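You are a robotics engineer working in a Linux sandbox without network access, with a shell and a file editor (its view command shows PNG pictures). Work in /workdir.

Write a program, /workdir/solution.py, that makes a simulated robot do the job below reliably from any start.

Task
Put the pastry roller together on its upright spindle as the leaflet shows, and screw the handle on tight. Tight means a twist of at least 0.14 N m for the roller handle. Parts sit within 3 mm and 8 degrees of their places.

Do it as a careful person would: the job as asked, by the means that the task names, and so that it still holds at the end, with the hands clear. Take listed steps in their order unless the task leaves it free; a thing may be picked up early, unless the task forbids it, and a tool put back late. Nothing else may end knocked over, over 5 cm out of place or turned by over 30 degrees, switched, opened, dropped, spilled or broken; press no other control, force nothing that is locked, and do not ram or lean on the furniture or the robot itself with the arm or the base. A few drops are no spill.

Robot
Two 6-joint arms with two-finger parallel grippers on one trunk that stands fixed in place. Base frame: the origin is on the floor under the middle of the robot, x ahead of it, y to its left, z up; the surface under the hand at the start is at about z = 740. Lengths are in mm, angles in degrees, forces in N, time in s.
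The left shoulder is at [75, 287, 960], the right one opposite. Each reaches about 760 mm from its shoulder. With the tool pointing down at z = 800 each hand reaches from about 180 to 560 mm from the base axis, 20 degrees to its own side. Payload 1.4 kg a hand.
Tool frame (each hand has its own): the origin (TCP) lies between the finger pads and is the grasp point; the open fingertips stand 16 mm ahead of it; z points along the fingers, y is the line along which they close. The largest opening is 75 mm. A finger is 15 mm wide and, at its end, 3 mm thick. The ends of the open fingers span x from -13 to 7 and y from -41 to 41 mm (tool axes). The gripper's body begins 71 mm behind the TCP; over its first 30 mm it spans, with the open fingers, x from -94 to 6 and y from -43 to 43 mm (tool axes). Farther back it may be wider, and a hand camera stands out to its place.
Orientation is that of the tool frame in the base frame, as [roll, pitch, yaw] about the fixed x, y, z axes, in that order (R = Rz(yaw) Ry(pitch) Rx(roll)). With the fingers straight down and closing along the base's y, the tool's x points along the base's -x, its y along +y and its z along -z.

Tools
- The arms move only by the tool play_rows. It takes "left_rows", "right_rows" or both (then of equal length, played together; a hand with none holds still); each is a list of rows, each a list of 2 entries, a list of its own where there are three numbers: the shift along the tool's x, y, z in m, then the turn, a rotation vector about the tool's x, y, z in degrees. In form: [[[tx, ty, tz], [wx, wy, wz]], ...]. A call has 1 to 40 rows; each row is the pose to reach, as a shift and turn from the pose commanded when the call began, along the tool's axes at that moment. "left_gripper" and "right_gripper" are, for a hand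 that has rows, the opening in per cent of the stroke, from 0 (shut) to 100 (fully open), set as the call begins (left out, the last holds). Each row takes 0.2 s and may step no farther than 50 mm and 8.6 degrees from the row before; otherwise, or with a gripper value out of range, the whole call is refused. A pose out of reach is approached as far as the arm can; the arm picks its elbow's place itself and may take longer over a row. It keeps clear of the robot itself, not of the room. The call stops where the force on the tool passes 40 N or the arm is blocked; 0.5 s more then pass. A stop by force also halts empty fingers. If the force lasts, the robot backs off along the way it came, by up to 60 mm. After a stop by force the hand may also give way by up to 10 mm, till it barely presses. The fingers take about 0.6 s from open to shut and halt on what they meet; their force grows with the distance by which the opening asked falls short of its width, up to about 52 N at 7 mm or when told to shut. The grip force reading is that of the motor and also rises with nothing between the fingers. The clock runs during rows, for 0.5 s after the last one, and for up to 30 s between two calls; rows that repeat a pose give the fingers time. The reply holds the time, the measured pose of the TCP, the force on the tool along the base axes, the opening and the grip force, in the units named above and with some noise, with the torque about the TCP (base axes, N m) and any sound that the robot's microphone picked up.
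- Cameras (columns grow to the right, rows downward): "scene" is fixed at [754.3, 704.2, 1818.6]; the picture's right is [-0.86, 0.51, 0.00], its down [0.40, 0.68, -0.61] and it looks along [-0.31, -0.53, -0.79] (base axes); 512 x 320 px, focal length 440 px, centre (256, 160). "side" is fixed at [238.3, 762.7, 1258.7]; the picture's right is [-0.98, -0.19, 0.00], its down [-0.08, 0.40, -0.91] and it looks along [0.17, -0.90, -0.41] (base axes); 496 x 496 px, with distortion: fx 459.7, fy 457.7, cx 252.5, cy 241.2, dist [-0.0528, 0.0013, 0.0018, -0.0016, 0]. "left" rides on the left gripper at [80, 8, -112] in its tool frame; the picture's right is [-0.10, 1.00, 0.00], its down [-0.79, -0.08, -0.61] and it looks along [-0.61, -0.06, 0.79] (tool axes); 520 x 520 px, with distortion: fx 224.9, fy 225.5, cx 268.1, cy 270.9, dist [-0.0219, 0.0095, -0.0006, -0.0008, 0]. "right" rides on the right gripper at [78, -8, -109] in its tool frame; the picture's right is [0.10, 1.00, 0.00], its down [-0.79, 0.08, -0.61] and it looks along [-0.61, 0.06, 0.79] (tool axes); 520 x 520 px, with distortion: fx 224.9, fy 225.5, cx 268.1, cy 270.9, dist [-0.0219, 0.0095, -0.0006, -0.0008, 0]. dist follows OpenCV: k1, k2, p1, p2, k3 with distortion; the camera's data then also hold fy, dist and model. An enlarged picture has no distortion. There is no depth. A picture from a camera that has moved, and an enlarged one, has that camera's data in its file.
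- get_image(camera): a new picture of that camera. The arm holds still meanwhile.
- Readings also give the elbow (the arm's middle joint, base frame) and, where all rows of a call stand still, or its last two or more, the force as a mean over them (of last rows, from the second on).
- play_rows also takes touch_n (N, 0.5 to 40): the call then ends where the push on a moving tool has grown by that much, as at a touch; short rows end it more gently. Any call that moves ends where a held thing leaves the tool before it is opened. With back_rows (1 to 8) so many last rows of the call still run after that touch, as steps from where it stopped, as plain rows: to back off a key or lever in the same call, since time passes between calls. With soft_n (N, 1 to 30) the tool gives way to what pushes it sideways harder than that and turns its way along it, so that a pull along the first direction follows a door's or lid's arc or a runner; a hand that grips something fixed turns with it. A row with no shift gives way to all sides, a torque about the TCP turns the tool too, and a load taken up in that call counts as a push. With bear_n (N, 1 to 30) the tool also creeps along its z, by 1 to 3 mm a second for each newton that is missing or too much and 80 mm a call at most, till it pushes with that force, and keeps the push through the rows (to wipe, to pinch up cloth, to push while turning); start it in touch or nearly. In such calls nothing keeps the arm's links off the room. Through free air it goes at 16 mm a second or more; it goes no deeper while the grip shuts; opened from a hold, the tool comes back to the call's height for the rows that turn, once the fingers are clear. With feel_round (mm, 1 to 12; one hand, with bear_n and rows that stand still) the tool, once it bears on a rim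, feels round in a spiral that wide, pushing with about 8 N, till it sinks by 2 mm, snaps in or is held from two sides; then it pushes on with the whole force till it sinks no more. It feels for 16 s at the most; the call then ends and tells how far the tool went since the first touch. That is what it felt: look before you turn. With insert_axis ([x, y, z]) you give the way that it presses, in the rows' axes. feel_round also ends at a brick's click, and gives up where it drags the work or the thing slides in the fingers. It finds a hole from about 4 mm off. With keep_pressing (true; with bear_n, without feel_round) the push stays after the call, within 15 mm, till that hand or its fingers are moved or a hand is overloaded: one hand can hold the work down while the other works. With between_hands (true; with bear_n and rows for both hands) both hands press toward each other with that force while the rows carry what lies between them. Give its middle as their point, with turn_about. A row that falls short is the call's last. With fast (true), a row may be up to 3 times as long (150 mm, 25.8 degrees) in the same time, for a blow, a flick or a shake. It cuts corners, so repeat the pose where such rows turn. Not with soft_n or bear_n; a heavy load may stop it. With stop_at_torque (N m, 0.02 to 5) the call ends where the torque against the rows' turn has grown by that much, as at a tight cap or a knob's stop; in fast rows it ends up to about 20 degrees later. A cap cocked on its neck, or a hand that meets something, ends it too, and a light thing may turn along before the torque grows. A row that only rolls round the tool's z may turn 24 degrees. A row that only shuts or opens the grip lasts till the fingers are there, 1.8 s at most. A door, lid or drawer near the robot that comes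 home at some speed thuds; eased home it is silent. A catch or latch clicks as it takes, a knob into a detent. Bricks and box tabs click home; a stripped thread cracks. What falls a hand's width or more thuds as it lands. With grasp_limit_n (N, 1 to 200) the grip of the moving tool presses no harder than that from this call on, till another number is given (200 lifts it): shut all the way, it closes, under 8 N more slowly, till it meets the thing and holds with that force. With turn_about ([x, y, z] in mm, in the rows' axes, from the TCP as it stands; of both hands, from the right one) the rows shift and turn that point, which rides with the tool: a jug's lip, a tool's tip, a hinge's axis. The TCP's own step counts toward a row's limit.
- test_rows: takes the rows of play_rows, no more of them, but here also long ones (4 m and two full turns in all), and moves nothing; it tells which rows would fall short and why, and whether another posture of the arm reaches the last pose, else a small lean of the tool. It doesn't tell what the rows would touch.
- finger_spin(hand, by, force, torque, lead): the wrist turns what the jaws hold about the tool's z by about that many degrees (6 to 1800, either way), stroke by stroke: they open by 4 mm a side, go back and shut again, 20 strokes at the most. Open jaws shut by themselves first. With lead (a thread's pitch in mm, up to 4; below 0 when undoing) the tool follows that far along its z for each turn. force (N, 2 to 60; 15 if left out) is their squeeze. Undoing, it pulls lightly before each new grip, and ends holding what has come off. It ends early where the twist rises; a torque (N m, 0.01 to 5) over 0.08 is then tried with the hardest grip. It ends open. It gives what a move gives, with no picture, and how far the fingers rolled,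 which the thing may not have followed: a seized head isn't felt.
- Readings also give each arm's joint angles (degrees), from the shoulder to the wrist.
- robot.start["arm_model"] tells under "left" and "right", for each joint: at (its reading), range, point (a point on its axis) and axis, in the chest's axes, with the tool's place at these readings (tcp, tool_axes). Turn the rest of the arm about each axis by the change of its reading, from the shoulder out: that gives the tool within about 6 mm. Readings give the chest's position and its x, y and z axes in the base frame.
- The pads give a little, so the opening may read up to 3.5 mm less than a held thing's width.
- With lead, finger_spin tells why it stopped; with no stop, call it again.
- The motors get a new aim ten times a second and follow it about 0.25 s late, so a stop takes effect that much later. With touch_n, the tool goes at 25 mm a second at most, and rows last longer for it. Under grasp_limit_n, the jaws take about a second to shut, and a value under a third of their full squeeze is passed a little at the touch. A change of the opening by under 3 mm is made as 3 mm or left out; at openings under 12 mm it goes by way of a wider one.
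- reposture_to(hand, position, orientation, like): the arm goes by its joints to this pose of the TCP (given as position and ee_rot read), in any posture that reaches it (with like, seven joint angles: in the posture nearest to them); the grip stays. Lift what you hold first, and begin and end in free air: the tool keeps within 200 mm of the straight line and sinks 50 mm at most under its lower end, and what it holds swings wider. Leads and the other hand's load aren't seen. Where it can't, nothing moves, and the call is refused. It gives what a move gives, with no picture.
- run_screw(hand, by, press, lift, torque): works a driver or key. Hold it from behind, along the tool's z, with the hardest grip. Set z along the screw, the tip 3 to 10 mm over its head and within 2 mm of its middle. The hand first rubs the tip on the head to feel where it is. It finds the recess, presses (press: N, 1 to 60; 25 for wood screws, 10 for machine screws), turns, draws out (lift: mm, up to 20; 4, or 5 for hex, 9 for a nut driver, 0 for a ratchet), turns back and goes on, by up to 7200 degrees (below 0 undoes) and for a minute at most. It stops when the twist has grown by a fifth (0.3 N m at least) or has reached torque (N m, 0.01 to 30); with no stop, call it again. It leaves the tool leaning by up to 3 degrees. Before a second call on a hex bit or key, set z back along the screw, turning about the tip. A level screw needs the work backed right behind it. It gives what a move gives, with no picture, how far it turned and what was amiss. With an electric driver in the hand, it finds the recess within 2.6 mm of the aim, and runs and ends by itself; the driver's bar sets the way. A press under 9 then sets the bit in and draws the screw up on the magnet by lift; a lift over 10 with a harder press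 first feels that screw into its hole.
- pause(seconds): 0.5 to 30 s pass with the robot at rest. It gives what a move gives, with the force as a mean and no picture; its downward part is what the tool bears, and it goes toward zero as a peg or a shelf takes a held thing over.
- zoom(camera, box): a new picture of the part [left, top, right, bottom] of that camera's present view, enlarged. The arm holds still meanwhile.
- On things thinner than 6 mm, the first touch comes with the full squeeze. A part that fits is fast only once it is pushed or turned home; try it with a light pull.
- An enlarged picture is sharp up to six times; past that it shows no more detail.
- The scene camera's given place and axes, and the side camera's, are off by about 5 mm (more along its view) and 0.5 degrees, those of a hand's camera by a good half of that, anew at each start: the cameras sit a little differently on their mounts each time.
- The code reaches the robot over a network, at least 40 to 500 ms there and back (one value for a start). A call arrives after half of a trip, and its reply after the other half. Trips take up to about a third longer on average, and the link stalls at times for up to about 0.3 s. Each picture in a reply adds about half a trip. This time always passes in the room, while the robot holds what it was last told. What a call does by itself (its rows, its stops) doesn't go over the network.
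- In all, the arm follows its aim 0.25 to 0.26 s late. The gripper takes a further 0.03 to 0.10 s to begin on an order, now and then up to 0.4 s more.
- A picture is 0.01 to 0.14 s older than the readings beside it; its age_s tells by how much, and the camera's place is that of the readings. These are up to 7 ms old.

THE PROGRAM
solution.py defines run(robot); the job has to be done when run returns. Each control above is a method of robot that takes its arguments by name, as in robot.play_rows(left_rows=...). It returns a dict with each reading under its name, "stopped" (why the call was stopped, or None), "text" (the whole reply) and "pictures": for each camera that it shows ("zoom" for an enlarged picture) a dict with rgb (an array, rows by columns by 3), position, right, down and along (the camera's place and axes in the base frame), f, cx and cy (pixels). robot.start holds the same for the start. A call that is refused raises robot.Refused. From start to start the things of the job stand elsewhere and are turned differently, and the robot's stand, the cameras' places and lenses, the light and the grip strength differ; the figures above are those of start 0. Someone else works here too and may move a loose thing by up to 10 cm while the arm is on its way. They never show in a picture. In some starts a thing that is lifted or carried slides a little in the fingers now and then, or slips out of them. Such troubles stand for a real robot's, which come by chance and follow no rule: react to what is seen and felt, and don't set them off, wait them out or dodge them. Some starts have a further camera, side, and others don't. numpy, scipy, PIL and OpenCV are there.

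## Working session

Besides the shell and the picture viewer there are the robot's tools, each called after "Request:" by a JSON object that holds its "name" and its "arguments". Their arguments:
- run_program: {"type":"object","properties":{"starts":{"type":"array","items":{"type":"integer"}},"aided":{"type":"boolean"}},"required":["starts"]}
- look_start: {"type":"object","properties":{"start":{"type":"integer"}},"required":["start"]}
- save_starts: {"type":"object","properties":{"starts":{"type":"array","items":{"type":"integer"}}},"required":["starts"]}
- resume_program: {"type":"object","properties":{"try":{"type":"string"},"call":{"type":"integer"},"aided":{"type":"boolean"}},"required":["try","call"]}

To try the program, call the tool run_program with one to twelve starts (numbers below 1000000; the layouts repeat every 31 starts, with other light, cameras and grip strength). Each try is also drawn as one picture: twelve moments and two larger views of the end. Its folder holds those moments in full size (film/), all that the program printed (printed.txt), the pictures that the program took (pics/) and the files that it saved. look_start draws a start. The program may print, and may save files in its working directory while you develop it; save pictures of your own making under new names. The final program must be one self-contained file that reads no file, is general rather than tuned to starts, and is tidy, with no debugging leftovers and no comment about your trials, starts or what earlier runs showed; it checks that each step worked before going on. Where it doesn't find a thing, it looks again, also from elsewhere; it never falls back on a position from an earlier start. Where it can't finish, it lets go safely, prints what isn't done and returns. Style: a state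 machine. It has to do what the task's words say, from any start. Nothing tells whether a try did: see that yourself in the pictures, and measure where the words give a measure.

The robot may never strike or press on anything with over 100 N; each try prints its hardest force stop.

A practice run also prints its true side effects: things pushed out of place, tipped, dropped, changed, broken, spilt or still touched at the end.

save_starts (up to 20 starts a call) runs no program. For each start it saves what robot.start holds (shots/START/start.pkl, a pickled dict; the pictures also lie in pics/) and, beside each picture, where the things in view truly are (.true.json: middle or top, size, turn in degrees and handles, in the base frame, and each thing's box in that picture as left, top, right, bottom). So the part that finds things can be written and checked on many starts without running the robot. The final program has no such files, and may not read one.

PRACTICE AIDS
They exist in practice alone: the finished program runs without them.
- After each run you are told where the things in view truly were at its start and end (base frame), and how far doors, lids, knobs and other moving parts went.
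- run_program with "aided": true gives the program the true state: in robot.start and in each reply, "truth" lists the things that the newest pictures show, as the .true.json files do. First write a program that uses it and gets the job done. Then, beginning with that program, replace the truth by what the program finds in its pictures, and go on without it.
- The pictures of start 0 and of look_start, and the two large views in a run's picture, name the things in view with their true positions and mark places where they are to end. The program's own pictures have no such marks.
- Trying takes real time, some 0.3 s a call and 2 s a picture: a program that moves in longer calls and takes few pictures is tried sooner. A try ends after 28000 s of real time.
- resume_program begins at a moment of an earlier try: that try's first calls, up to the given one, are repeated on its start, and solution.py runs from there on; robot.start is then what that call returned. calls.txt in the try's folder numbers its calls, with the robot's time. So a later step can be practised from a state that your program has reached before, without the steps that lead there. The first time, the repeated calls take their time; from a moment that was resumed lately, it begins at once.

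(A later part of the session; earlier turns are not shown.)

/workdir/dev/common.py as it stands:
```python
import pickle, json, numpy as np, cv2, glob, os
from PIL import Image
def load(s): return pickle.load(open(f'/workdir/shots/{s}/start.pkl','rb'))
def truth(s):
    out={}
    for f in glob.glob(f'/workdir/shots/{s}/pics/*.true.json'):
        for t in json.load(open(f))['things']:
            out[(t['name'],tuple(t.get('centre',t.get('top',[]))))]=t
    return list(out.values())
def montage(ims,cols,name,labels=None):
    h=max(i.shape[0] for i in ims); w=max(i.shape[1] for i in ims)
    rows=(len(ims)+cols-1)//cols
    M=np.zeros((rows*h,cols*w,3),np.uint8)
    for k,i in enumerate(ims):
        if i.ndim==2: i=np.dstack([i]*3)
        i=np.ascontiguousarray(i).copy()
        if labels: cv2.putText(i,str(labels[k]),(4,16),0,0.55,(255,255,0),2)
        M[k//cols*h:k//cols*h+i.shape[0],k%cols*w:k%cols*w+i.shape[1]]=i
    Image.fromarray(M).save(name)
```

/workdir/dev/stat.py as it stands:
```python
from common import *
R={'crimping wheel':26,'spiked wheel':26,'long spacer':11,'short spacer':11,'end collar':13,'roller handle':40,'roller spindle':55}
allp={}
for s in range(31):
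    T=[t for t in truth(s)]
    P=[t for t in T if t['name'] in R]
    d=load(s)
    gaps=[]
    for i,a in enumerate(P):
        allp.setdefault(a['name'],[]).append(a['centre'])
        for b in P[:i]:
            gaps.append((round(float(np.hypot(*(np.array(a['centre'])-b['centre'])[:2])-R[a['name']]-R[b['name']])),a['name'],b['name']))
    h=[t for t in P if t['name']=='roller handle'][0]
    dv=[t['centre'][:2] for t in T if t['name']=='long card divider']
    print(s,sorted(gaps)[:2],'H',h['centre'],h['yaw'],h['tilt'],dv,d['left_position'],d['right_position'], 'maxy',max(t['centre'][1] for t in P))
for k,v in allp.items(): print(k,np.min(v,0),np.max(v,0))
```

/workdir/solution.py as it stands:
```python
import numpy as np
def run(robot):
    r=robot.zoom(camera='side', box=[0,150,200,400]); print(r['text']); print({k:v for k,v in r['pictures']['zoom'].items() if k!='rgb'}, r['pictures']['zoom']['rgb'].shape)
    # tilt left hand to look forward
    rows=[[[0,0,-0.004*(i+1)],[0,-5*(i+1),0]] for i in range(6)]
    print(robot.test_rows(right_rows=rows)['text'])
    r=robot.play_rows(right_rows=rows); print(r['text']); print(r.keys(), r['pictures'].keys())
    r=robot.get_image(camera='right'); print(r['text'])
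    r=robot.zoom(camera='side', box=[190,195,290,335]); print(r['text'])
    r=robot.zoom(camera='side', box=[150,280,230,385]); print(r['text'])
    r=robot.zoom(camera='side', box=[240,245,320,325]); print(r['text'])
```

```bash
cd /workdir/dev; mv stat.py stat1.py; cat > camerr.py <<'E'
from common import *
from scipy.spatial.transform import Rotation as Ro
from scipy.optimize import least_squares
np.set_printoptions(precision=1,suppress=True,linewidth=200)
for s in list(range(12))+[31,62,93,124,155]:
    d=load(s)
    for h in ['left','right']:
        p=d['pictures'][h]
        Rc=np.array([p['right'],p['down'],p['along']]).T; pc=np.array(p['position'])
        Rt=Ro.from_euler('xyz',d[h+'_ee_rot'],degrees=True).as_matrix(); pt=np.array(d[h+'_position'])
        T=[t for t in json.load(open(f'../shots/{s}/pics/000_{h}.true.json'))['things'] if any(k in t['name'] for k in ['wheel','spacer','collar'])]
        X=np.array([t['centre'] for t in T]); U=np.array([[(t['box'][0]+t['box'][2])/2,(t['box'][1]+t['box'][3])/2] for t in T])
        K=np.array([[p['f'],0,p['cx']],[0,p.get('fy',p['f']),p['cy']],[0,0,1]])
        def res(x):
            Rn=Ro.from_rotvec(x[:3]).as_matrix()
            R2=Rn@Rc; p2=pt+x[3:]+Rn@(pc-pt)
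            Y=(X-p2)@R2
            u=cv2.projectPoints(Y,np.zeros(3),np.zeros(3),K,np.array(p.get('dist',np.zeros(5)),float))[0][:,0]
            return np.r_[(u-U).ravel(),x[3:]/30]
        if len(T)<5: print(s,h,'few');continue
        r=least_squares(res,np.zeros(6),loss='cauchy',f_scale=0.7,x_scale=[.01]*3+[1]*3)
        print(s,h,'mount',Rt.T@(pc-pt),np.round(Rt.T@Rc[:,2],2).tolist(),p['f'],p['rgb'].shape[:2],'n',len(T),'rot(tool)',Rt.T@np.degrees(r.x[:3]),'tcp err',r.x[3:],'med',np.round(np.median(abs(r.fun)),2))
E
python3 camerr.py
```

```text
Traceback (most recent call last):
  File "/workdir/dev/camerr.py", line 12, in <module>
    X=np.array([t['centre'] for t in T]); U=np.array([[(t['box'][0]+t['box'][2])/2,(t['box'][1]+t['box'][3])/2] for t in T])
                                                        ~^^^^^^^
KeyError: 'box'
```

```bash
cd /workdir/dev; sed -i "s/if any(k in t\['name'\] for k in \['wheel','spacer','collar'\])\]/if 'box' in t and any(k in t['name'] for k in ['wheel','spacer','collar'])]/" camerr.py; python3 camerr.py; python3 -c "
import json
for t in json.load(open('../shots/0/pics/000_left.true.json'))['things']: print(t)"
```

```text
0 left mount [  80.2    6.5 -111.2] [-0.61, -0.06, 0.79] 224.9 (520, 520) n 8 rot(tool) [ 1.1 -0.2 -2.4] tcp err [-5.6 -0.   1.2] med 0.15
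0 right mount [  78.8   -7.5 -109.1] [-0.61, 0.06, 0.79] 224.9 (520, 520) n 10 rot(tool) [-0.6 -0.3  2.2] tcp err [-7.1  4.4  9.1] med 0.21
1 left mount [  80.2    6.6 -111. ] [-0.61, -0.06, 0.79] 224.9 (520, 520) n 7 rot(tool) [-1.2  0.3  1.5] tcp err [ 2.   2.1 -3.9] med 0.13
1 right mount [  80.2   -7.4 -111.1] [-0.61, 0.06, 0.79] 224.9 (520, 520) n 10 rot(tool) [ 1.  -2.8 -0.6] tcp err [-2.6  3.   3.3] med 0.11
2 left mount [  80.3    6.7 -111. ] [-0.61, -0.06, 0.79] 224.9 (520, 520) n 6 rot(tool) [ 0.6 -1.3 -1.3] tcp err [7.7 3.1 1.2] med 0.09
2 right mount [  80.5   -7.4 -111.2] [-0.61, 0.06, 0.79] 224.9 (520, 520) n 10 rot(tool) [-0.5 -1.3  0.8] tcp err [ 2.   2.  -1.9] med 0.14
3 left mount [  80.2    6.4 -111.1] [-0.61, -0.06, 0.79] 224.9 (520, 520) n 9 rot(tool) [1.5 3.6 1.7] tcp err [ 6.9 -3.7  3.9] med 0.2
3 right mount [  80.6   -7.5 -111. ] [-0.61, 0.06, 0.79] 224.9 (520, 520) n 8 rot(tool) [-1.5 -2.7  0.8] tcp err [ 3.9  0.7 -0.1] med 0.13
4 left mount [  80.5    6.7 -111.2] [-0.61, -0.06, 0.79] 224.9 (520, 520) n 9 rot(tool) [ 1.6 -1.5  1.1] tcp err [ 6.1  0.3 -2.6] med 0.1
4 right mount [  80.5   -7.3 -111.2] [-0.61, 0.06, 0.79] 224.9 (520, 520) n 10 rot(tool) [-0.8 -3.3 -0.1] tcp err [-3.2 -0.7 -1.4] med 0.26
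5 left mount [  80.3    6.8 -111.2] [-0.61, -0.06, 0.79] 224.9 (520, 520) n 8 rot(tool) [-3.5  2.7 -3.7] tcp err [4.4 6.7 0.5] med 0.18
5 right mount [  80.3   -7.2 -111.1] [-0.61, 0.06, 0.79] 224.9 (520, 520) n 6 rot(tool) [-2.3 -1.7  0.8] tcp err [ 2.4  0.3 -0.9] med 0.09
6 left mount [  80.2    6.8 -110.9] [-0.61, -0.06, 0.79] 224.9 (520, 520) n 8 rot(tool) [-0.7  1.5 -0.5] tcp err [ 3.1  7.2 -5.5] med 0.21
6 right mount [  80.7   -7.4 -111.1] [-0.61, 0.06, 0.79] 224.9 (520, 520) n 10 rot(tool) [ 4.7  0.  -0. ] tcp err [ 6.8 -4.9 -3.5] med 0.18
7 left mount [  80.4    6.5 -111.2] [-0.61, -0.06, 0.79] 224.9 (520, 520) n 10 rot(tool) [0.7 0.8 5.3] tcp err [0.3 6.8 4.1] med 0.2
7 right mount [  80.7   -7.2 -111. ] [-0.61, 0.06, 0.79] 224.9 (520, 520) n 6 rot(tool) [ 2.4  2.7 -3.7] tcp err [ 1.  -1.1  4.8] med 0.16
8 left mount [  80.5    6.8 -110.9] [-0.61, -0.06, 0.79] 224.9 (520, 520) n 8 rot(tool) [-3.4 -1.5  3.7] tcp err [ 4.8 -0.  -0. ] med 0.23
8 right mount [  80.4   -7.4 -111.1] [-0.61, 0.06, 0.79] 224.9 (520, 520) n 9 rot(tool) [ 0.  -0.3 -3.2] tcp err [-1.5 -2.5 -1.6] med 0.14
9 left mount [  80.1    6.7 -111.3] [-0.61, -0.06, 0.79] 224.9 (520, 520) n 10 rot(tool) [4.8 0.7 0.4] tcp err [-3.4 -3.7 -6.1] med 0.16
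9 right mount [  80.8   -7.5 -111.1] [-0.61, 0.06, 0.79] 224.9 (520, 520) n 8 rot(tool) [0.6 3.3 4. ] tcp err [5.  5.2 1.2] med 0.2
10 left mount [  80.2    6.3 -111.1] [-0.61, -0.06, 0.79] 224.9 (520, 520) n 9 rot(tool) [-0.5  0.1 -2.4] tcp err [ 3.7  0.5 -6.1] med 0.13
10 right mount [  80.6   -7.3 -111.1] [-0.61, 0.06, 0.79] 224.9 (520, 520) n 9 rot(tool) [ 1.5 -3.6 -0.8] tcp err [-1.2 -7.  -4.5] med 0.17
11 left mount [  80.2    6.9 -111.1] [-0.61, -0.06, 0.79] 224.9 (520, 520) n 9 rot(tool) [-2.1  3.8  1.6] tcp err [ 3.  17.4 -3.6] med 0.2
11 right mount [  80.4   -7.2 -111. ] [-0.61, 0.06, 0.79] 224.9 (520, 520) n 9 rot(tool) [1.7 0.6 2. ] tcp err [-5.  -5.3  1. ] med 0.25
31 left mount [  81.1    6.9 -110.5] [-0.61, -0.06, 0.79] 224.9 (520, 520) n 8 rot(tool) [ 1.   0.1 -2.2] tcp err [-0.4 -0.6  4.2] med 0.15
31 right mount [  80.8   -7.4 -111.2] [-0.61, 0.06, 0.79] 224.9 (520, 520) n 10 rot(tool) [-0.3 -0.2  2.1] tcp err [-1.8  1.2 -1.5] med 0.18
62 left mount [  80.5    6.7 -111.1] [-0.61, -0.06, 0.79] 224.9 (520, 520) n 9 rot(tool) [ 1.4 -0.4 -2.1] tcp err [ 2.1 -3.4 -0.9] med 0.11
62 right mount [  80.5   -7.3 -111.1] [-0.61, 0.06, 0.79] 224.9 (520, 520) n 10 rot(tool) [-0.6  0.2  2.1] tcp err [-0.7  1.8  0.3] med 0.16
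93 left mount [  80.4    6.5 -111.2] [-0.61, -0.06, 0.79] 224.9 (520, 520) n 9 rot(tool) [ 1.4  0.2 -2. ] tcp err [-2.4 -4.5  0.7] med 0.18
93 right mount [  80.5   -7.6 -111.1] [-0.61, 0.06, 0.79] 224.9 (520, 520) n 9 rot(tool) [-1.9 -1.4  1.8] tcp err [ 2.2 -2.2 -3.8] med 0.22
124 left mount [  80.4    6.7 -110.9] [-0.61, -0.06, 0.79] 224.9 (520, 520) n 9 rot(tool) [ 1.9 -0.4 -2.1] tcp err [ 4.7 -3.2 -3.5] med 0.14
124 right mount [  80.6   -7.5 -111.1] [-0.61, 0.06, 0.79] 224.9 (520, 520) n 9 rot(tool) [-0.8 -0.4  1.9] tcp err [-1.9 -2.3 -0.6] med 0.16
155 left mount [  80.2    6.3 -111. ] [-0.61, -0.06, 0.79] 224.9 (520, 520) n 8 rot(tool) [ 0.9 -0.  -2.8] tcp err [-1.1 -0.8 -0.2] med 0.07
155 right mount [  80.4   -7.5 -111. ] [-0.61, 0.06, 0.79] 224.9 (520, 520) n 10 rot(tool) [0.  0.2 2. ] tcp err [ 1.8 -0.6 -0.1] med 0.23
{'name': 'crimping wheel', 'centre': [302.0, -81.0, 746.0], 'size': [52.0, 52.0, 12.0], 'yaw': -143.0, 'tilt': 0, 'foot_top_z': [740.0, 752.0], 'box': [158, 187, 190, 217]}
{'name': 'long spacer', 'centre': [345.0, 32.0, 749.0], 'size': [22.0, 21.0, 18.0], 'yaw': 100.0, 'tilt': 0, 'foot_top_z': [740.0, 758.0], 'box': [233, 214, 247, 229]}
{'name': 'spiked wheel', 'centre': [570.0, -32.0, 746.0], 'size': [52.0, 52.0, 12.0], 'yaw': -45.0, 'tilt': 0, 'foot_top_z': [740.0, 752.0], 'box': [217, 299, 238, 313]}
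{'name': 'short spacer', 'centre': [312.0, -226.0, 745.0], 'size': [22.0, 21.0, 10.0], 'yaw': -35.0, 'tilt': 0, 'foot_top_z': [740.0, 750.0], 'box': [93, 204, 109, 217]}
{'name': 'spiked wheel', 'centre': [523.0, 67.0, 746.0], 'size': [52.0, 52.0, 12.0], 'yaw': -76.0, 'tilt': 0, 'foot_top_z': [740.0, 752.0], 'box': [255, 283, 277, 300]}
{'name': 'short spacer', 'centre': [478.0, -103.0, 745.0], 'size': [22.0, 21.0, 10.0], 'yaw': -49.0, 'tilt': 0, 'foot_top_z': [740.0, 750.0]}
{'name': 'spiked wheel', 'centre': [303.0, 110.0, 746.0], 'size': [52.0, 52.0, 12.0], 'yaw': -160.0, 'tilt': 0, 'foot_top_z': [740.0, 752.0], 'box': [267, 181, 298, 212]}
{'name': 'long spacer', 'centre': [565.0, -103.0, 749.0], 'size': [22.0, 21.0, 18.0], 'yaw': 113.0, 'tilt': 0, 'foot_top_z': [740.0, 758.0]}
{'name': 'crimping wheel', 'centre': [441.0, 155.0, 746.0], 'size': [52.0, 52.0, 12.0], 'yaw': -119.0, 'tilt': 0, 'foot_top_z': [740.0, 752.0], 'box': [293, 251, 319, 273]}
{'name': 'end collar', 'centre': [327.0, -286.0, 744.0], 'size': [26.0, 25.0, 9.0], 'yaw': 49.0, 'tilt': 0, 'foot_top_z': [740.0, 749.0], 'box': [67, 212, 85, 226]}
{'name': 'roller handle', 'centre': [395.0, -223.0, 754.0], 'size': [28.0, 30.0, 75.0], 'yaw': -113.0, 'tilt': 91, 'foot_top_z': [739.0, 768.0], 'box': [97, 240, 142, 262]}
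{'name': 'roller spindle', 'centre': [434.0, -31.0, 853.0], 'size': [28.0, 30.0, 210.0], 'yaw': -94.0, 'tilt': 0, 'foot_top_z': [748.0, 958.0], 'box': [213, 268, 220, 290]}
{'name': 'long card divider', 'centre': [417.0, 302.0, 766.0], 'size': [266.0, 3.0, 32.0], 'yaw': -4.0, 'tilt': 0, 'foot_top_z': [750.0, 782.0], 'box': [370, 181, 419, 289]}
{'name': 'short card divider', 'centre': [420.0, 338.0, 766.0], 'size': [132.0, 3.0, 32.0], 'yaw': -4.0, 'tilt': 0, 'foot_top_z': [750.0, 782.0], 'box': [390, 221, 424, 288]}
{'name': 'divider stand', 'centre': [421.0, 356.0, 750.0], 'size': [140.0, 100.0, 21.0], 'yaw': -94.0, 'tilt': 0, 'foot_top_z': [740.0, 761.0], 'box': [366, 225, 453, 276]}
{'name': 'short card divider', 'centre': [422.0, 374.0, 766.0], 'size': [132.0, 3.0, 32.0], 'yaw': -4.0, 'tilt': 0, 'foot_top_z': [750.0, 782.0], 'box': [406, 222, 447, 288]}
```

```bash
cd /workdir/dev; cat > lib0.py <<'E'
import numpy as np, cv2, pickle, time, os
from scipy.spatial.transform import Rotation as Rot
np.set_printoptions(precision=2,suppress=True,linewidth=200)
SIDE={'left':1.0,'right':-1.0}
L1,L2,BEND,L3,J2R=264.0,252.25,13.76,74.0,20.0
WRIST=np.array([-44.1,0,-166.3])
LIM=np.array([[-148,173],[-88,118],[2,175],[-88,88],[2,178],[-118,118]],float)
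def rotv(v): return Rot.from_rotvec(np.asarray(v,float),degrees=True).as_matrix()
def logr(R): return Rot.from_matrix(R).as_rotvec(degrees=True)
def tool_R(az,tilt,roll=0.0):
    """fingers lean by tilt toward azimuth az; the camera is on the low side"""
    return rotv([0,0,az])@rotv([0,180-tilt,0])@rotv([0,0,roll])
def fk(hand,q):
    s=SIDE[hand]; Rz=rotv([0,0,-s*q[0]])
    a=np.radians([q[1],q[1]+q[2]-BEND,q[1]+q[2]+q[3]])
    r=J2R+np.dot([L1,L2,L3],np.sin(a)); z=np.dot([L1,L2,L3],np.cos(a))
    W=np.array([60,s*300,960.])+Rz@[r,0,z]
    R=Rz@rotv([0,np.degrees(a[2]),0])@rotv([-s*(q[4]-90),0,0])@rotv([0,0,-s*q[5]])
    return W-R@WRIST,R
def ik(hand,p,R):
    s=SIDE[hand]; W=p+R@WRIST-[60,s*300,960.]
    az=np.arctan2(W[1],W[0]); c,n=np.cos(az),np.sin(az)
    M=np.array([[c,n,0],[-n,c,0],[0,0,1]])@R
    a3=np.arctan2(M[0,2],M[2,2])%(2*np.pi); b=-np.arcsin(np.clip(M[1,2],-1,1))
    N=rotv([-np.degrees(b),0,0])@rotv([0,-np.degrees(a3),0])@M
    roll=np.arctan2(N[1,0],N[0,0])
    r=np.hypot(W[0],W[1])-J2R-L3*np.sin(a3); z=W[2]-L3*np.cos(a3); d=np.hypot(r,z)
    e=np.arccos(np.clip((d*d-L1*L1-L2*L2)/(2*L1*L2),-1,1))
    a1=np.arctan2(r,z)-np.arctan2(L2*np.sin(e),L1+L2*np.cos(e))
    q=np.degrees([-s*az,a1,e,a3-a1-e,-s*b,-s*roll])+[0,0,BEND,-BEND,90,0]
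    return q,L1+L2-d
def pose(r,h): return np.array(r[h+'_position'],float),Rot.from_euler('xyz',r[h+'_ee_rot'],degrees=True).as_matrix()
def joints(r,h): return np.array(r[h+'_joint angles'])[[0,1,3,4,5,6]]
def rows_between(p0,R0,p1,R1,mm=30,deg=6,hold=0):
    t=R0.T@(p1-p0); w=logr(R0.T@R1)
    n=int(max(1,np.ceil(np.linalg.norm(t)/mm),np.ceil(np.linalg.norm(w)/deg)))
    rows=[[(t*k/n/1000).tolist(),(w*k/n).tolist()] for k in range(1,n+1)]
    return rows+[rows[-1]]*hold
def project(pic,X):
    Rc=np.array([pic['right'],pic['down'],pic['along']]); Y=(np.atleast_2d(X)-pic['position'])@Rc.T
    K=np.array([[pic['f'],0,pic['cx']],[0,pic.get('fy',pic['f']),pic['cy']],[0,0,1]])
    return cv2.projectPoints(Y,np.zeros(3),np.zeros(3),K,np.array(pic.get('dist',np.zeros(5)),float))[0][:,0]
E
cat > t_ik.py <<'E'
from common import *
from lib0 import *
for s in [0,1,3,12,14]:
    d=load(s)
    for h in SIDE:
        p,R=pose(d,h); q=joints(d,h); p2,R2=fk(h,q)
        print(h,p2-p,logr(R.T@R2),ik(h,p,R)[0]-q)
q=np.array([36.1,-14.2,105.6,64.7,105.8,30.4]); p,R=fk('right',q); print(p,Rot.from_matrix(R).as_euler('xyz',degrees=True),ik('right',p,R))
E
python3 t_ik.py
```

```text
left [ 0.28 -0.15  0.32] [ 0.05 -0.07 -0.09] [ 0.02  0.01  0.08 -0.   -0.01 -0.07]
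right [-0.05 -0.41  0.11] [-0.05 -0.05  0.  ] [ 0.08  0.11 -0.09  0.05  0.03  0.08]
left [ 0.04 -0.02 -0.23] [-0.01  0.02 -0.  ] [ 0.   -0.02 -0.03  0.03  0.   -0.  ]
right [-0.07  0.16  0.19] [-0.05  0.03 -0.01] [-0.   -0.01  0.05 -0.02  0.06  0.01]
left [-0.17  0.01 -0.05] [ 0.   -0.02 -0.09] [ 0.04  0.04 -0.06  0.03  0.01 -0.05]
right [ 0.04 -0.07 -0.12] [ 0.02 -0.   -0.11] [-0.02  0.01 -0.04  0.04 -0.01  0.09]
left [-0.34 -0.17 -0.03] [-0.04  0.03  0.  ] [-0.07  0.05 -0.06 -0.02 -0.04 -0.07]
right [-0.02 -0.23 -0.08] [-0.09 -0.01 -0.  ] [ 0.07  0.   -0.02  0.02  0.09  0.07]
left [ 0.14 -0.04  0.06] [0.01 0.   0.  ] [-0.02 -0.03  0.05 -0.02  0.   -0.01]
right [0.11 0.08 0.3 ] [ 0.08 -0.02  0.  ] [-0.05  0.06  0.01  0.   -0.05 -0.05]
[ 287.45 -163.61 1035.01] [-179.37   28.39 -177.5 ] (array([ 36.1, -14.2, 105.6,  64.7, 105.8,  30.4]), np.float64(157.0152710784081))
```

```bash
cd /workdir; cat > dev/p1.py <<'E'
def zoom_at(robot,cam,pic,X,half):
    u=project(pic,X)[0]
    return robot.zoom(camera=cam,box=[u[0]-half,u[1]-half,u[0]+half,u[1]+half])
def run(robot):
    print(os.getcwd(), os.path.exists('/workdir/dev/lib0.py'))
    r=robot.start
    eul=lambda R: Rot.from_matrix(R).as_euler('xyz',degrees=True).tolist()
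    pc,Rc=np.array([400,-100,1000.]),tool_R(30,40)
    print(ik('right',pc,Rc))
    r=robot.reposture_to(hand='right',position=pc.tolist(),orientation=eul(Rc)); print(r['text'])
    def rep(tag,r):
        p,R=pose(r,'right'); print(tag,'t',r['time_s'],'dp',p-pc,'dr',logr(R@Rc.T),'dq',ik('right',p,R)[0]-ik('right',pc,Rc)[0],'F',r['right_contact_force'],r['right_ft_torque'],r['stopped'])
    rep('rp',r)
    rep('pause',robot.pause(seconds=1))
    rep('pause',robot.pause(seconds=3))
    for ax in range(3):
        for d in [1,1,1,1,1,2,2,-1,-1,-1,-1,-1,-2,-2,-2,-2,4]:
            p1=pc.copy(); p1[ax]+=d
            r=robot.play_rows(right_rows=rows_between(pc,Rc,p1,Rc,hold=1)); pc=p1
            rep(f'ax{ax} {d:+d} cmd {pc}',r)
    r=robot.get_image(camera='right'); pic=r['pictures']['right']
    print({k:v for k,v in pic.items() if k!='rgb'})
    robot.zoom(camera='right',box=[160,200,380,420])
    p,R=pose(r,'right')
    pl,Rl=np.array([360,60,980.]),tool_R(-75,50)
    print(ik('left',pl,Rl))
    r=robot.reposture_to(hand='left',position=pl.tolist(),orientation=eul(Rl)); print(r['text'])
    r=robot.get_image(camera='left')
    r=robot.get_image(camera='side'); pic=r['pictures']['side']
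    zoom_at(robot,'side',pic,p+R@[0,0,-80],70)
    r=robot.get_image(camera='scene')
E
cat dev/lib0.py dev/p1.py > solution.py
```

```text
(no output)
```

Request:
{"name": "run_program", "arguments": {"starts": [0]}}

```text
start 0: the program crashed; ended at 62 s after 56 calls; force stops 0; side effects: none; picture: runs/005_start0/film.png
truly, at the start (base frame, mm): crimping wheel middle [302.0, -81.0, 746.0], turned -143.0 degrees; long spacer middle [345.0, 32.0, 749.0], turned 100.0 degrees; spiked wheel middle [570.0, -32.0, 746.0], turned -45.0 degrees; short spacer middle [312.0, -226.0, 745.0], turned -35.0 degrees; spiked wheel middle [523.0, 67.0, 746.0], turned -76.0 degrees; short spacer middle [478.0, -103.0, 745.0], turned -49.0 degrees; spiked wheel middle [303.0, 110.0, 746.0], turned -160.0 degrees; long spacer middle [565.0, -103.0, 749.0], turned 113.0 degrees; crimping wheel middle [441.0, 155.0, 746.0], turned -119.0 degrees; end collar middle [327.0, -286.0, 744.0], turned 49.0 degrees; roller handle middle [395.0, -223.0, 754.0], turned -113.0 degrees; roller spindle middle [434.0, -31.0, 853.0], turned -94.0 degrees; long card divider middle [417.0, 302.0, 766.0], turned -4.0 degrees; short card divider middle [420.0, 338.0, 766.0], turned -4.0 degrees; divider stand middle [421.0, 356.0, 750.0], turned -94.0 degrees; short card divider middle [422.0, 374.0, 766.0], turned -4.0 degrees
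truly, at the end (base frame, mm): crimping wheel middle [302.0, -81.0, 746.0], turned -143.0 degrees; long spacer middle [345.0, 32.0, 749.0], turned 100.0 degrees; spiked wheel middle [570.0, -32.0, 746.0], turned -45.0 degrees; short spacer middle [312.0, -226.0, 745.0], turned -35.0 degrees; spiked wheel middle [523.0, 67.0, 746.0], turned -76.0 degrees; short spacer middle [478.0, -103.0, 745.0], turned -49.0 degrees; spiked wheel middle [303.0, 110.0, 746.0], turned -160.0 degrees; long spacer middle [565.0, -103.0, 749.0], turned 113.0 degrees; crimping wheel middle [441.0, 155.0, 746.0], turned -119.0 degrees; end collar middle [327.0, -286.0, 744.0], turned 49.0 degrees; roller handle middle [395.0, -223.0, 754.0], turned -113.0 degrees; roller spindle middle [434.0, -31.0, 853.0], turned -94.0 degrees; long card divider middle [417.0, 302.0, 766.0], turned -4.0 degrees; short card divider middle [420.0, 338.0, 766.0], turned -4.0 degrees; leaflet middle [738.0, 41.0, 873.0], turned -93.0 degrees; divider stand middle [421.0, 356.0, 750.0], turned -94.0 degrees
dp [ -0.4  -1.  -12.2] dr [-0.53  1.08 -0.34] dq [-0.09  0.86  1.34 -1.    0.09  0.25] F [0.2, -0.4, -2.2] [-0.01, -0.07, -0.01] None
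ax2 -1 cmd [ 400. -100. 1007.] t 53.1 dp [ -0.5  -1.  -11.2] dr [-0.53  1.08 -0.34] dq [-0.08  0.83  1.14 -0.77  0.09  0.26] F [1.7, 2.0, -1.1] [-0.02, -0.03, 0.0] None
ax2 -1 cmd [ 400. -100. 1006.] t 54.1 dp [ -0.2  -1.4 -10.3] dr [-0.53  1.08 -0.44] dq [-0.14  0.84  0.92 -0.56  0.11  0.28] F [0.5, 1.1, -1.5] [0.01, 0.0, -0.02] None
ax2 -1 cmd [ 400. -100. 1005.] t 55.2 dp [-0.2 -1.5 -9.4] dr [-0.53  1.08 -0.44] dq [-0.16  0.83  0.73 -0.36  0.1   0.27] F [2.3, 1.5, -0.5] [0.01, 0.0, -0.05] None
ax2 -1 cmd [ 400. -100. 1004.] t 56.3 dp [-0.4 -1.  -8.3] dr [-0.53  1.08 -0.34] dq [-0.09  0.84  0.47 -0.11  0.09  0.25] F [0.3, 1.6, -0.5] [0.0, 0.03, 0.03] None
ax2 -2 cmd [ 400. -100. 1002.] t 57.4 dp [-0.3 -1.1 -6.4] dr [-0.53  1.08 -0.34] dq [-0.11  0.83  0.05  0.32  0.07  0.23] F [2.9, 1.0, 1.0] [-0.06, 0.04, -0.01] None
ax2 -2 cmd [ 400. -100. 1000.] t 58.5 dp [-0.3 -1.2 -4.5] dr [-0.53  1.08 -0.44] dq [-0.11  0.81 -0.36  0.75  0.14  0.32] F [2.6, 2.4, 2.7] [-0.02, 0.05, -0.06] None
ax2 -2 cmd [ 400. -100.  998.] t 59.5 dp [-0.1 -1.2 -2.4] dr [-0.53  1.08 -0.44] dq [-0.12  0.82 -0.85  1.23  0.13  0.3 ] F [3.7, 3.2, 2.4] [-0.07, 0.06, -0.02] None
ax2 -2 cmd [ 400. -100.  996.] t 60.6 dp [-0.1 -1.  -2.1] dr [-0.48  0.99 -0.34] dq [-0.11  0.76 -0.81  1.15  0.07  0.23] F [3.4, 2.4, 1.3] [-0.07, 0.07, 0.0] None
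ax2 +4 cmd [ 400. -100. 1000.] t 61.7 dp [ 0.2 -1.4 -6.2] dr [-0.48  0.99 -0.44] dq [-0.18  0.82  0.06  0.22  0.09  0.26] F [2.6, 2.2, 0.7] [0.0, 0.04, -0.05] None
{'position': array([ 291.2, -171.5, 1029.2]), 'right': array([-0.56,  0.83, -0.06]), 'down': array([0.16, 0.18, 0.97]), 'along': array([ 0.82,  0.53, -0.23]), 'f': 224.9, 'cx': 268.1, 'cy': 270.9, 'fy': 225.5, 'dist': array([-0.02,  0.01, -0.  , -0.  ,  0.  ]), 'model': 'radial', 'age_s': 0.113}
Traceback (most recent call last):
  File "solution.py", line 66, in run
    p,R=pose(r,'right')
        ~~~~^^^^^^^^^^^
  File "solution.py", line 32, in pose
    def pose(r,h): return np.array(r[h+'_position'],float),Rot.from_euler('xyz',r[h+'_ee_rot'],degrees=True).as_matrix()
                                   ~^^^^^^^^^^^^^^^
KeyError: 'right_position'
```

```bash
cd /workdir; head -75 runs/005_start0/printed.txt | cut -c1-220
```

```text
/workdir/runs/005_start0 True
(array([ 30.57,   0.39, 106.  ,  33.61,  90.37,   0.44]), np.float64(158.3004509676178))
time_s: 1.1
left_position: [252.4, 102.6, 1013.5]
left_ee_rot: [-178.5, 0.1, 179.6]
left_contact_force: [-0.1, 0.0, 1.0]
left_ft_torque: [-0.01, -0.03, 0.01]
left_finger_gap: 75.0
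left_grip_force: 0.2
left_joint angles: [39.3, 7.3, 0.0, 89.1, 82.5, 88.9, 38.9]
left_elbow: [102.1, 266.1, 1222.1]
right_position: [390.3, -106.2, 987.5]
right_ee_rot: [178.3, 34.9, -153.7]
right_contact_force: [4.3, 1.9, 1.6]
right_ft_torque: [-0.07, 0.11, -0.09]
right_finger_gap: 75.0
right_grip_force: 0.0
right_joint angles: [30.3, 2.1, 0.0, 104.9, 38.0, 90.5, 3.2]
right_elbow: [85.0, -284.9, 1223.9]
chest position: [0.0, 0.0, 959.9]
chest axes: [[1.0, 0.0, 0.0], [0.0, 1.0, 0.0], [0.0, 0.0, 1.0]]
rp t 1.1 dp [ -9.7  -6.2 -12.5] dr [-1.22  5.13 -2.66] dq [-0.29  1.69 -1.12  4.49  0.21  2.82] F [4.3, 1.9, 1.6] [-0.07, 0.11, -0.09] None
pause t 2.8 dp [ 1.4 -1.3 -6.9] dr [-0.54  1.76 -1.08] dq [-0.29  1.61 -0.92  1.1   0.17  0.88] F [5.0, 2.0, 2.2] [0.0, 0.09, -0.05] None
pause t 6.5 dp [ 1.4 -1.3 -6.9] dr [-0.54  1.76 -1.08] dq [-0.29  1.61 -0.92  1.1   0.17  0.88] F [4.8, 2.4, 1.5] [-0.04, 0.08, -0.09] None
ax0 +1 cmd [ 401. -100. 1000.] t 7.5 dp [ 0.5 -1.4 -6.9] dr [-0.54  1.76 -0.98] dq [-0.25  1.43 -0.73  1.1   0.14  0.84] F [4.5, 2.5, 1.9] [-0.03, 0.09, -0.06] None
ax0 +1 cmd [ 402. -100. 1000.] t 8.6 dp [ 0.2 -2.3 -7. ] dr [-0.68  1.68 -1.01] dq [-0.27  1.28 -0.56  1.08  0.26  0.74] F [3.4, 1.6, 2.0] [-0.04, 0.08, -0.06] None
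ax0 +1 cmd [ 403. -100. 1000.] t 9.7 dp [-0.6 -2.5 -7. ] dr [-0.68  1.68 -1.01] dq [-0.23  1.11 -0.39  1.08  0.29  0.77] F [3.2, 1.2, 0.2] [-0.06, 0.11, -0.06] None
ax0 +1 cmd [ 404. -100. 1000.] t 10.8 dp [-1.5 -2.7 -7.1] dr [-0.75  1.64 -0.97] dq [-0.15  0.92 -0.18  1.05  0.38  0.75] F [1.0, 1.3, 0.9] [-0.02, 0.12, -0.06] None
ax0 +1 cmd [ 405. -100. 1000.] t 11.9 dp [-2.4 -3.1 -7.2] dr [-0.75  1.64 -0.97] dq [-0.13  0.71  0.06  1.02  0.39  0.76] F [1.5, 1.2, 0.6] [-0.06, 0.06, -0.1] None
ax0 +2 cmd [ 407. -100. 1000.] t 13.0 dp [-4.2 -3.4 -7.2] dr [-0.82  1.6  -0.94] dq [0.01 0.34 0.44 1.02 0.53 0.79] F [1.0, 0.6, 1.0] [-0.02, 0.04, -0.1] None
ax0 +2 cmd [ 409. -100. 1000.] t 14.0 dp [-6.1 -3.5 -7.3] dr [-0.82  1.6  -0.84] dq [ 0.14 -0.02  0.85  0.98  0.55  0.81] F [-1.0, -0.2, 0.1] [-0.04, 0.06, -0.06] None
ax0 -1 cmd [ 408. -100. 1000.] t 15.1 dp [-5.1 -3.5 -7.3] dr [-0.82  1.6  -0.84] dq [0.05 0.16 0.65 0.99 0.49 0.75] F [-1.2, 0.7, 0.0] [-0.05, 0.08, -0.04] None
ax0 -1 cmd [ 407. -100. 1000.] t 16.2 dp [-4.2 -3.4 -7.2] dr [-0.82  1.6  -0.84] dq [-0.01  0.34  0.44  1.01  0.45  0.7 ] F [0.6, 1.8, -0.5] [-0.08, 0.09, -0.06] None
ax0 -1 cmd [ 406. -100. 1000.] t 17.3 dp [-3.3 -3.2 -7.1] dr [-0.82  1.6  -0.84] dq [-0.06  0.53  0.23  1.04  0.42  0.66] F [1.6, 1.1, 0.9] [-0.06, 0.09, -0.05] None
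ax0 -1 cmd [ 405. -100. 1000.] t 18.3 dp [-2.7 -2.6 -7.1] dr [-0.82  1.6  -0.74] dq [-0.04  0.71  0.04  1.05  0.37  0.6 ] F [2.4, 1.6, -0.1] [-0.08, 0.07, -0.05] None
ax0 -1 cmd [ 404. -100. 1000.] t 19.4 dp [-1.6 -2.2 -6.9] dr [-0.82  1.6  -0.74] dq [-0.08  0.96 -0.26  1.1   0.34  0.57] F [2.4, 1.5, 1.0] [-0.07, 0.08, -0.07] None
ax0 -2 cmd [ 402. -100. 1000.] t 20.4 dp [ 0.4 -1.7 -6.7] dr [-0.72  1.43 -0.64] dq [-0.2   1.23 -0.48  0.86  0.2   0.4 ] F [3.0, 2.8, 1.1] [-0.05, 0.1, -0.05] None
ax0 -2 cmd [ 400. -100. 1000.] t 21.7 dp [ 1.6 -2.  -7.3] dr [-0.77  1.52 -0.64] dq [-0.36  1.5  -0.67  0.87  0.1   0.28] F [4.9, 3.7, 2.3] [-0.05, 0.06, -0.02] None
ax0 -2 cmd [ 398. -100. 1000.] t 22.8 dp [ 2.1 -2.4 -6.1] dr [-0.67  1.34 -0.64] dq [-0.47  1.38 -0.71  0.83  0.03  0.2 ] F [5.7, 2.4, 2.3] [-0.05, 0.07, -0.02] None
ax0 -2 cmd [ 396. -100. 1000.] t 23.9 dp [ 2.4 -1.3 -5.7] dr [-0.75  1.3  -0.4 ] dq [-0.34  1.55 -0.97  0.92  0.02  0.06] F [5.7, 1.9, 1.8] [-0.05, 0.06, -0.03] None
ax0 +4 cmd [ 400. -100. 1000.] t 25.0 dp [-0.9 -2.  -6.2] dr [-0.68  1.34 -0.44] dq [-0.18  0.86 -0.17  0.81  0.09  0.26] F [2.9, 1.5, 1.9] [-0.02, 0.06, -0.01] None
ax1 +1 cmd [ 400.  -99. 1000.] t 26.1 dp [-0.9 -3.  -6.2] dr [-0.68  1.34 -0.44] dq [-0.33  0.75 -0.06  0.8  -0.01  0.15] F [1.2, 0.6, 0.6] [-0.02, 0.11, -0.01] None
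ax1 +1 cmd [ 400.  -98. 1000.] t 27.2 dp [-1.2 -3.5 -6.2] dr [-0.68  1.34 -0.34] dq [-0.4   0.64  0.06  0.8  -0.12  0.01] F [2.4, 0.5, 0.0] [0.01, 0.05, -0.03] None
ax1 +1 cmd [ 400.  -97. 1000.] t 28.3 dp [-1.3 -4.3 -6. ] dr [-0.75  1.3  -0.4 ] dq [-0.46  0.53  0.12  0.85 -0.06 -0.03] F [0.2, -0.1, -0.2] [-0.05, 0.07, -0.02] None
ax1 +1 cmd [ 400.  -96. 1000.] t 29.4 dp [-1.5 -5.  -6. ] dr [-0.75  1.3  -0.3 ] dq [-0.57  0.41  0.24  0.84 -0.19 -0.19] F [0.7, 0.4, -1.6] [-0.02, 0.06, -0.05] None
ax1 +1 cmd [ 400.  -95. 1000.] t 30.4 dp [-2.2 -4.9 -6.1] dr [-0.75  1.3  -0.2 ] dq [-0.51  0.29  0.39  0.82 -0.22 -0.22] F [-1.2, -1.3, -0.4] [0.01, 0.04, 0.02] None
ax1 +2 cmd [ 400.  -93. 1000.] t 31.5 dp [-3.9 -4.2 -5.9] dr [-0.75  1.3   0.2 ] dq [-0.33  0.05  0.59  0.85 -0.37 -0.39] F [-0.6, -1.0, -1.5] [-0.02, 0.03, 0.07] None
ax1 +2 cmd [ 400.  -91. 1000.] t 32.6 dp [-4.4 -4.8 -6. ] dr [-0.76  1.3   0.5 ] dq [-0.44 -0.12  0.79  0.82 -0.62 -0.7 ] F [-0.6, -0.4, -0.4] [-0.02, 0.03, 0.05] None
ax1 -1 cmd [ 400.  -92. 1000.] t 33.7 dp [-4.4 -3.8 -6. ] dr [-0.76  1.3   0.5 ] dq [-0.29 -0.    0.67  0.83 -0.53 -0.59] F [-0.6, -1.5, -2.2] [-0.04, 0.05, 0.02] None
ax1 -1 cmd [ 400.  -93. 1000.] t 34.7 dp [-4.4 -2.9 -6. ] dr [-0.76  1.3   0.5 ] dq [-0.16  0.1   0.56  0.83 -0.44 -0.49] F [0.1, -1.7, -0.8] [-0.01, 0.03, 0.03] None
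ax1 -1 cmd [ 400.  -94. 1000.] t 35.8 dp [-4.1 -2.3 -6. ] dr [-0.75  1.3   0.4 ] dq [-0.07  0.23  0.43  0.84 -0.32 -0.35] F [-0.4, -0.4, -1.1] [-0.02, 0.03, 0.06] None
ax1 -1 cmd [ 400.  -95. 1000.] t 36.9 dp [-4.  -1.6 -5.9] dr [-0.75  1.3   0.3 ] dq [ 0.05  0.32  0.31  0.86 -0.19 -0.18] F [0.5, -0.7, -0.3] [-0.05, 0.06, 0.04] None
ax1 -1 cmd [ 400.  -96. 1000.] t 38.0 dp [-3.8 -1.  -5.9] dr [-0.75  1.3   0.3 ] dq [ 0.12  0.43  0.21  0.87 -0.14 -0.12] F [0.8, 0.6, -0.2] [-0.08, 0.05, 0.03] None
ax1 -2 cmd [ 400.  -98. 1000.] t 39.0 dp [-3.7  0.5 -6. ] dr [-0.75  1.3   0.2 ] dq [0.36 0.62 0.04 0.85 0.08 0.14] F [1.6, 1.5, 1.0] [-0.03, 0.04, 0.0] None
ax1 -2 cmd [ 400. -100. 1000.] t 40.1 dp [-3.   1.5 -6.1] dr [-0.68  1.34  0.16] dq [ 0.42  0.86 -0.18  0.83  0.09  0.26] F [2.0, 1.9, 0.8] [-0.06, 0.05, -0.05] None
ax1 -2 cmd [ 400. -102. 1000.] t 41.2 dp [-1.5  0.5 -6. ] dr [-0.68  1.34 -0.24] dq [ 0.22  1.02 -0.37  0.85  0.22  0.41] F [3.4, 2.0, 2.0] [-0.02, 0.06, -0.01] None
ax1 -2 cmd [ 400. -104. 1000.] t 42.3 dp [-0.8  1.4 -6.2] dr [-0.68  1.34 -0.54] dq [ 0.36  1.25 -0.56  0.81  0.5   0.75] F [4.0, 3.1, 1.9] [-0.06, 0.06, -0.09] None
ax1 +4 cmd [ 400. -100. 1000.] t 43.3 dp [-1.  -2.1 -6.3] dr [-0.68  1.34 -0.44] dq [-0.18  0.83 -0.12  0.78  0.09  0.26] F [3.3, 1.4, 0.8] [-0.06, 0.09, -0.02] None
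ax2 +1 cmd [ 400. -100. 1001.] t 44.4 dp [-1.2 -1.7 -6.9] dr [-0.68  1.34 -0.44] dq [-0.1   0.85  0.01  0.65  0.14  0.32] F [2.2, 2.0, 0.8] [-0.05, 0.07, -0.04] None
ax2 +1 cmd [ 400. -100. 1002.] t 45.5 dp [-1.3 -1.5 -7.8] dr [-0.68  1.34 -0.34] dq [-0.08  0.86  0.2   0.44  0.08  0.26] F [2.2, 0.5, -0.1] [-0.04, 0.03, -0.03] None
ax2 +1 cmd [ 400. -100. 1003.] t 46.5 dp [-1.3 -1.5 -8.8] dr [-0.68  1.34 -0.34] dq [-0.08  0.86  0.42  0.21  0.08  0.26] F [1.4, 1.3, 0.0] [-0.02, 0.04, 0.0] None
ax2 +1 cmd [ 400. -100. 1004.] t 47.6 dp [-1.4 -1.3 -9.7] dr [-0.68  1.34 -0.34] dq [-0.05  0.87  0.62  0.01  0.11  0.29] F [1.5, 0.9, -0.8] [-0.02, -0.02, -0.02] None
ax2 +1 cmd [ 400. -100. 1005.] t 48.7 dp [ -1.4  -1.3 -10.7] dr [-0.68  1.34 -0.34] dq [-0.05  0.88  0.84 -0.22  0.11  0.29] F [0.2, 1.3, -1.2] [0.0, 0.0, 0.0] None
ax2 +2 cmd [ 400. -100. 1007.] t 49.8 dp [ -1.2  -1.7 -12.7] dr [-0.68  1.34 -0.34] dq [-0.12  0.88  1.29 -0.67  0.06  0.23] F [-0.5, -0.2, -1.8] [0.06, -0.05, -0.05] None
ax2 +2 cmd [ 400. -100. 1009.] t 50.9 dp [ -0.2  -1.5 -13.3] dr [-0.53  1.08 -0.44] dq [-0.16  0.84  1.6  -1.25  0.1   0.27] F [-1.1, -0.2, -2.4] [0.03, -0.07, 0.0] None
ax2 -1 cmd [ 400. -100. 1008.] t 52.0 dp [ -0.4  -1.  -12.2] dr [-0.53  1.08 -0.34] dq [-0.09  0.86  1.34 -1.    0.09  0.25] F [0.2, -0.4, -2.2] [-0.01, -0.07, -0.01] None
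ax2 -1 cmd [ 400. -100. 1007.] t 53.1 dp [ -0.5  -1.  -11.2] dr [-0.53  1.08 -0.34] dq [-0.08  0.83  1.14 -0.77  0.09  0.26] F [1.7, 2.0, -1.1] [-0.02, -0.03, 0.0] None
ax2 -1 cmd [ 400. -100. 1006.] t 54.1 dp [ -0.2  -1.4 -10.3] dr [-0.53  1.08 -0.44] dq [-0.14  0.84  0.92 -0.56  0.11  0.28] F [0.5, 1.1, -1.5] [0.01, 0.0, -0.02] None
ax2 -1 cmd [ 400. -100. 1005.] t 55.2 dp [-0.2 -1.5 -9.4] dr [-0.53  1.08 -0.44] dq [-0.16  0.83  0.73 -0.36  0.1   0.27] F [2.3, 1.5, -0.5] [0.01, 0.0, -0.05] None
ax2 -1 cmd [ 400. -100. 1004.] t 56.3 dp [-0.4 -1.  -8.3] dr [-0.53  1.08 -0.34] dq [-0.09  0.84  0.47 -0.11  0.09  0.25] F [0.3, 1.6, -0.5] [0.0, 0.03, 0.03] None
ax2 -2 cmd [ 400. -100. 1002.] t 57.4 dp [-0.3 -1.1 -6.4] dr [-0.53  1.08 -0.34] dq [-0.11  0.83  0.05  0.32  0.07  0.23] F [2.9, 1.0, 1.0] [-0.06, 0.04, -0.01] None
ax2 -2 cmd [ 400. -100. 1000.] t 58.5 dp [-0.3 -1.2 -4.5] dr [-0.53  1.08 -0.44] dq [-0.11  0.81 -0.36  0.75  0.14  0.32] F [2.6, 2.4, 2.7] [-0.02, 0.05, -0.06] None
ax2 -2 cmd [ 400. -100.  998.] t 59.5 dp [-0.1 -1.2 -2.4] dr [-0.53  1.08 -0.44] dq [-0.12  0.82 -0.85  1.23  0.13  0.3 ] F [3.7, 3.2, 2.4] [-0.07, 0.06, -0.02] None
ax2 -2 cmd [ 400. -100.  996.] t 60.6 dp [-0.1 -1.  -2.1] dr [-0.48  0.99 -0.34] dq [-0.11  0.76 -0.81  1.15  0.07  0.23] F [3.4, 2.4, 1.3] [-0.07, 0.07, 0.0] None
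ax2 +4 cmd [ 400. -100. 1000.] t 61.7 dp [ 0.2 -1.4 -6.2] dr [-0.48  0.99 -0.44] dq [-0.18  0.82  0.06  0.22  0.09  0.26] F [2.6, 2.2, 0.7] [0.0, 0.04, -0.05] None
```

```bash
cd /workdir; cat > dev/p2.py <<'E'
def zoom_at(robot,cam,pic,X,half):
    u=project(pic,X)[0]
    return robot.zoom(camera=cam,box=[u[0]-half,u[1]-half,u[0]+half,u[1]+half])
eul=lambda R: Rot.from_matrix(R).as_euler('xyz',degrees=True).tolist()
def run(robot):
    r=robot.start
    pc,Rc=np.array([520,-140,960.]),tool_R(15,35)
    r=robot.reposture_to(hand='right',position=pc.tolist(),orientation=eul(Rc))
    r=robot.pause(seconds=1)
    robot.get_image(camera='right')
    robot.zoom(camera='right',box=[180,130,360,310])
    pc,Rc=np.array([400,-100,1000.]),tool_R(30,0.0+20)
    r=robot.reposture_to(hand='right',position=pc.tolist(),orientation=eul(Rc))
    pl,Rl=np.array([380,110,1040.]),tool_R(-70,50)
    print(ik('left',pl,Rl))
    r=robot.reposture_to(hand='left',position=pl.tolist(),orientation=eul(Rl)); print(r['text'])
    r=robot.pause(seconds=1)
    p,R=pose(r,'right'); print(p,R)
    robot.get_image(camera='left')
    pic=robot.get_image(camera='side')['pictures']['side']
    zoom_at(robot,'side',pic,p+R@[0,0,-80],70)
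    robot.get_image(camera='scene')
    robot.zoom(camera='right',box=[185,215,355,385])
    r=robot.play_rows(right_rows=[[[0,0,0],[0,0,0]]]*4,right_gripper=30)
    robot.zoom(camera='right',box=[225,220,315,310])
    r=robot.play_rows(right_rows=[[[0,0,0],[0,0,0]]]*4,right_gripper=0)
    robot.zoom(camera='right',box=[225,220,315,310])
    # reach limits
    pc,Rc=pose(r,'right')
    for rad,tilt,z in [(640,35,752),(660,40,752),(680,45,752),(690,48,752),(700,52,752),(720,55,752),(170,0,752),(200,0,752),(200,35,752),(250,35,752),(300,35,752)]:
        p1=np.array([60+rad*np.cos(.3),-300+rad*np.sin(.3),z]); R1=tool_R(np.degrees(.3),tilt)
        print(rad,tilt,ik('right',p1,R1),robot.test_rows(right_rows=[[(Rc.T@(p1-pc)/1000).tolist(),logr(Rc.T@R1).tolist()]])['text'])
E
cat dev/lib0.py dev/p2.py > solution.py
cat > dev/show.py <<'E'
import sys
from common import *
run=sorted(glob.glob('/workdir/runs/*'+sys.argv[1]+'*'))[-1]
fs=[f for f in sorted(glob.glob(run+'/pics/*.png')) if '000_' not in f]
a=int(sys.argv[2]) if len(sys.argv)>2 else 0; b=int(sys.argv[3]) if len(sys.argv)>3 else 10**6
cols=int(sys.argv[4]) if len(sys.argv)>4 else 3; sc=float(sys.argv[5]) if len(sys.argv)>5 else 1
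fs=[f for f in fs if a<=int(os.path.basename(f).split('_')[0])<=b]
print(run,len(fs))
montage([cv2.resize(np.array(Image.open(f).convert('RGB')),None,fx=sc,fy=sc,interpolation=cv2.INTER_AREA) for f in fs],cols,'/workdir/dev/m1.png',[os.path.basename(f)[:-4] for f in fs])
E
```

```text
(no output)
```

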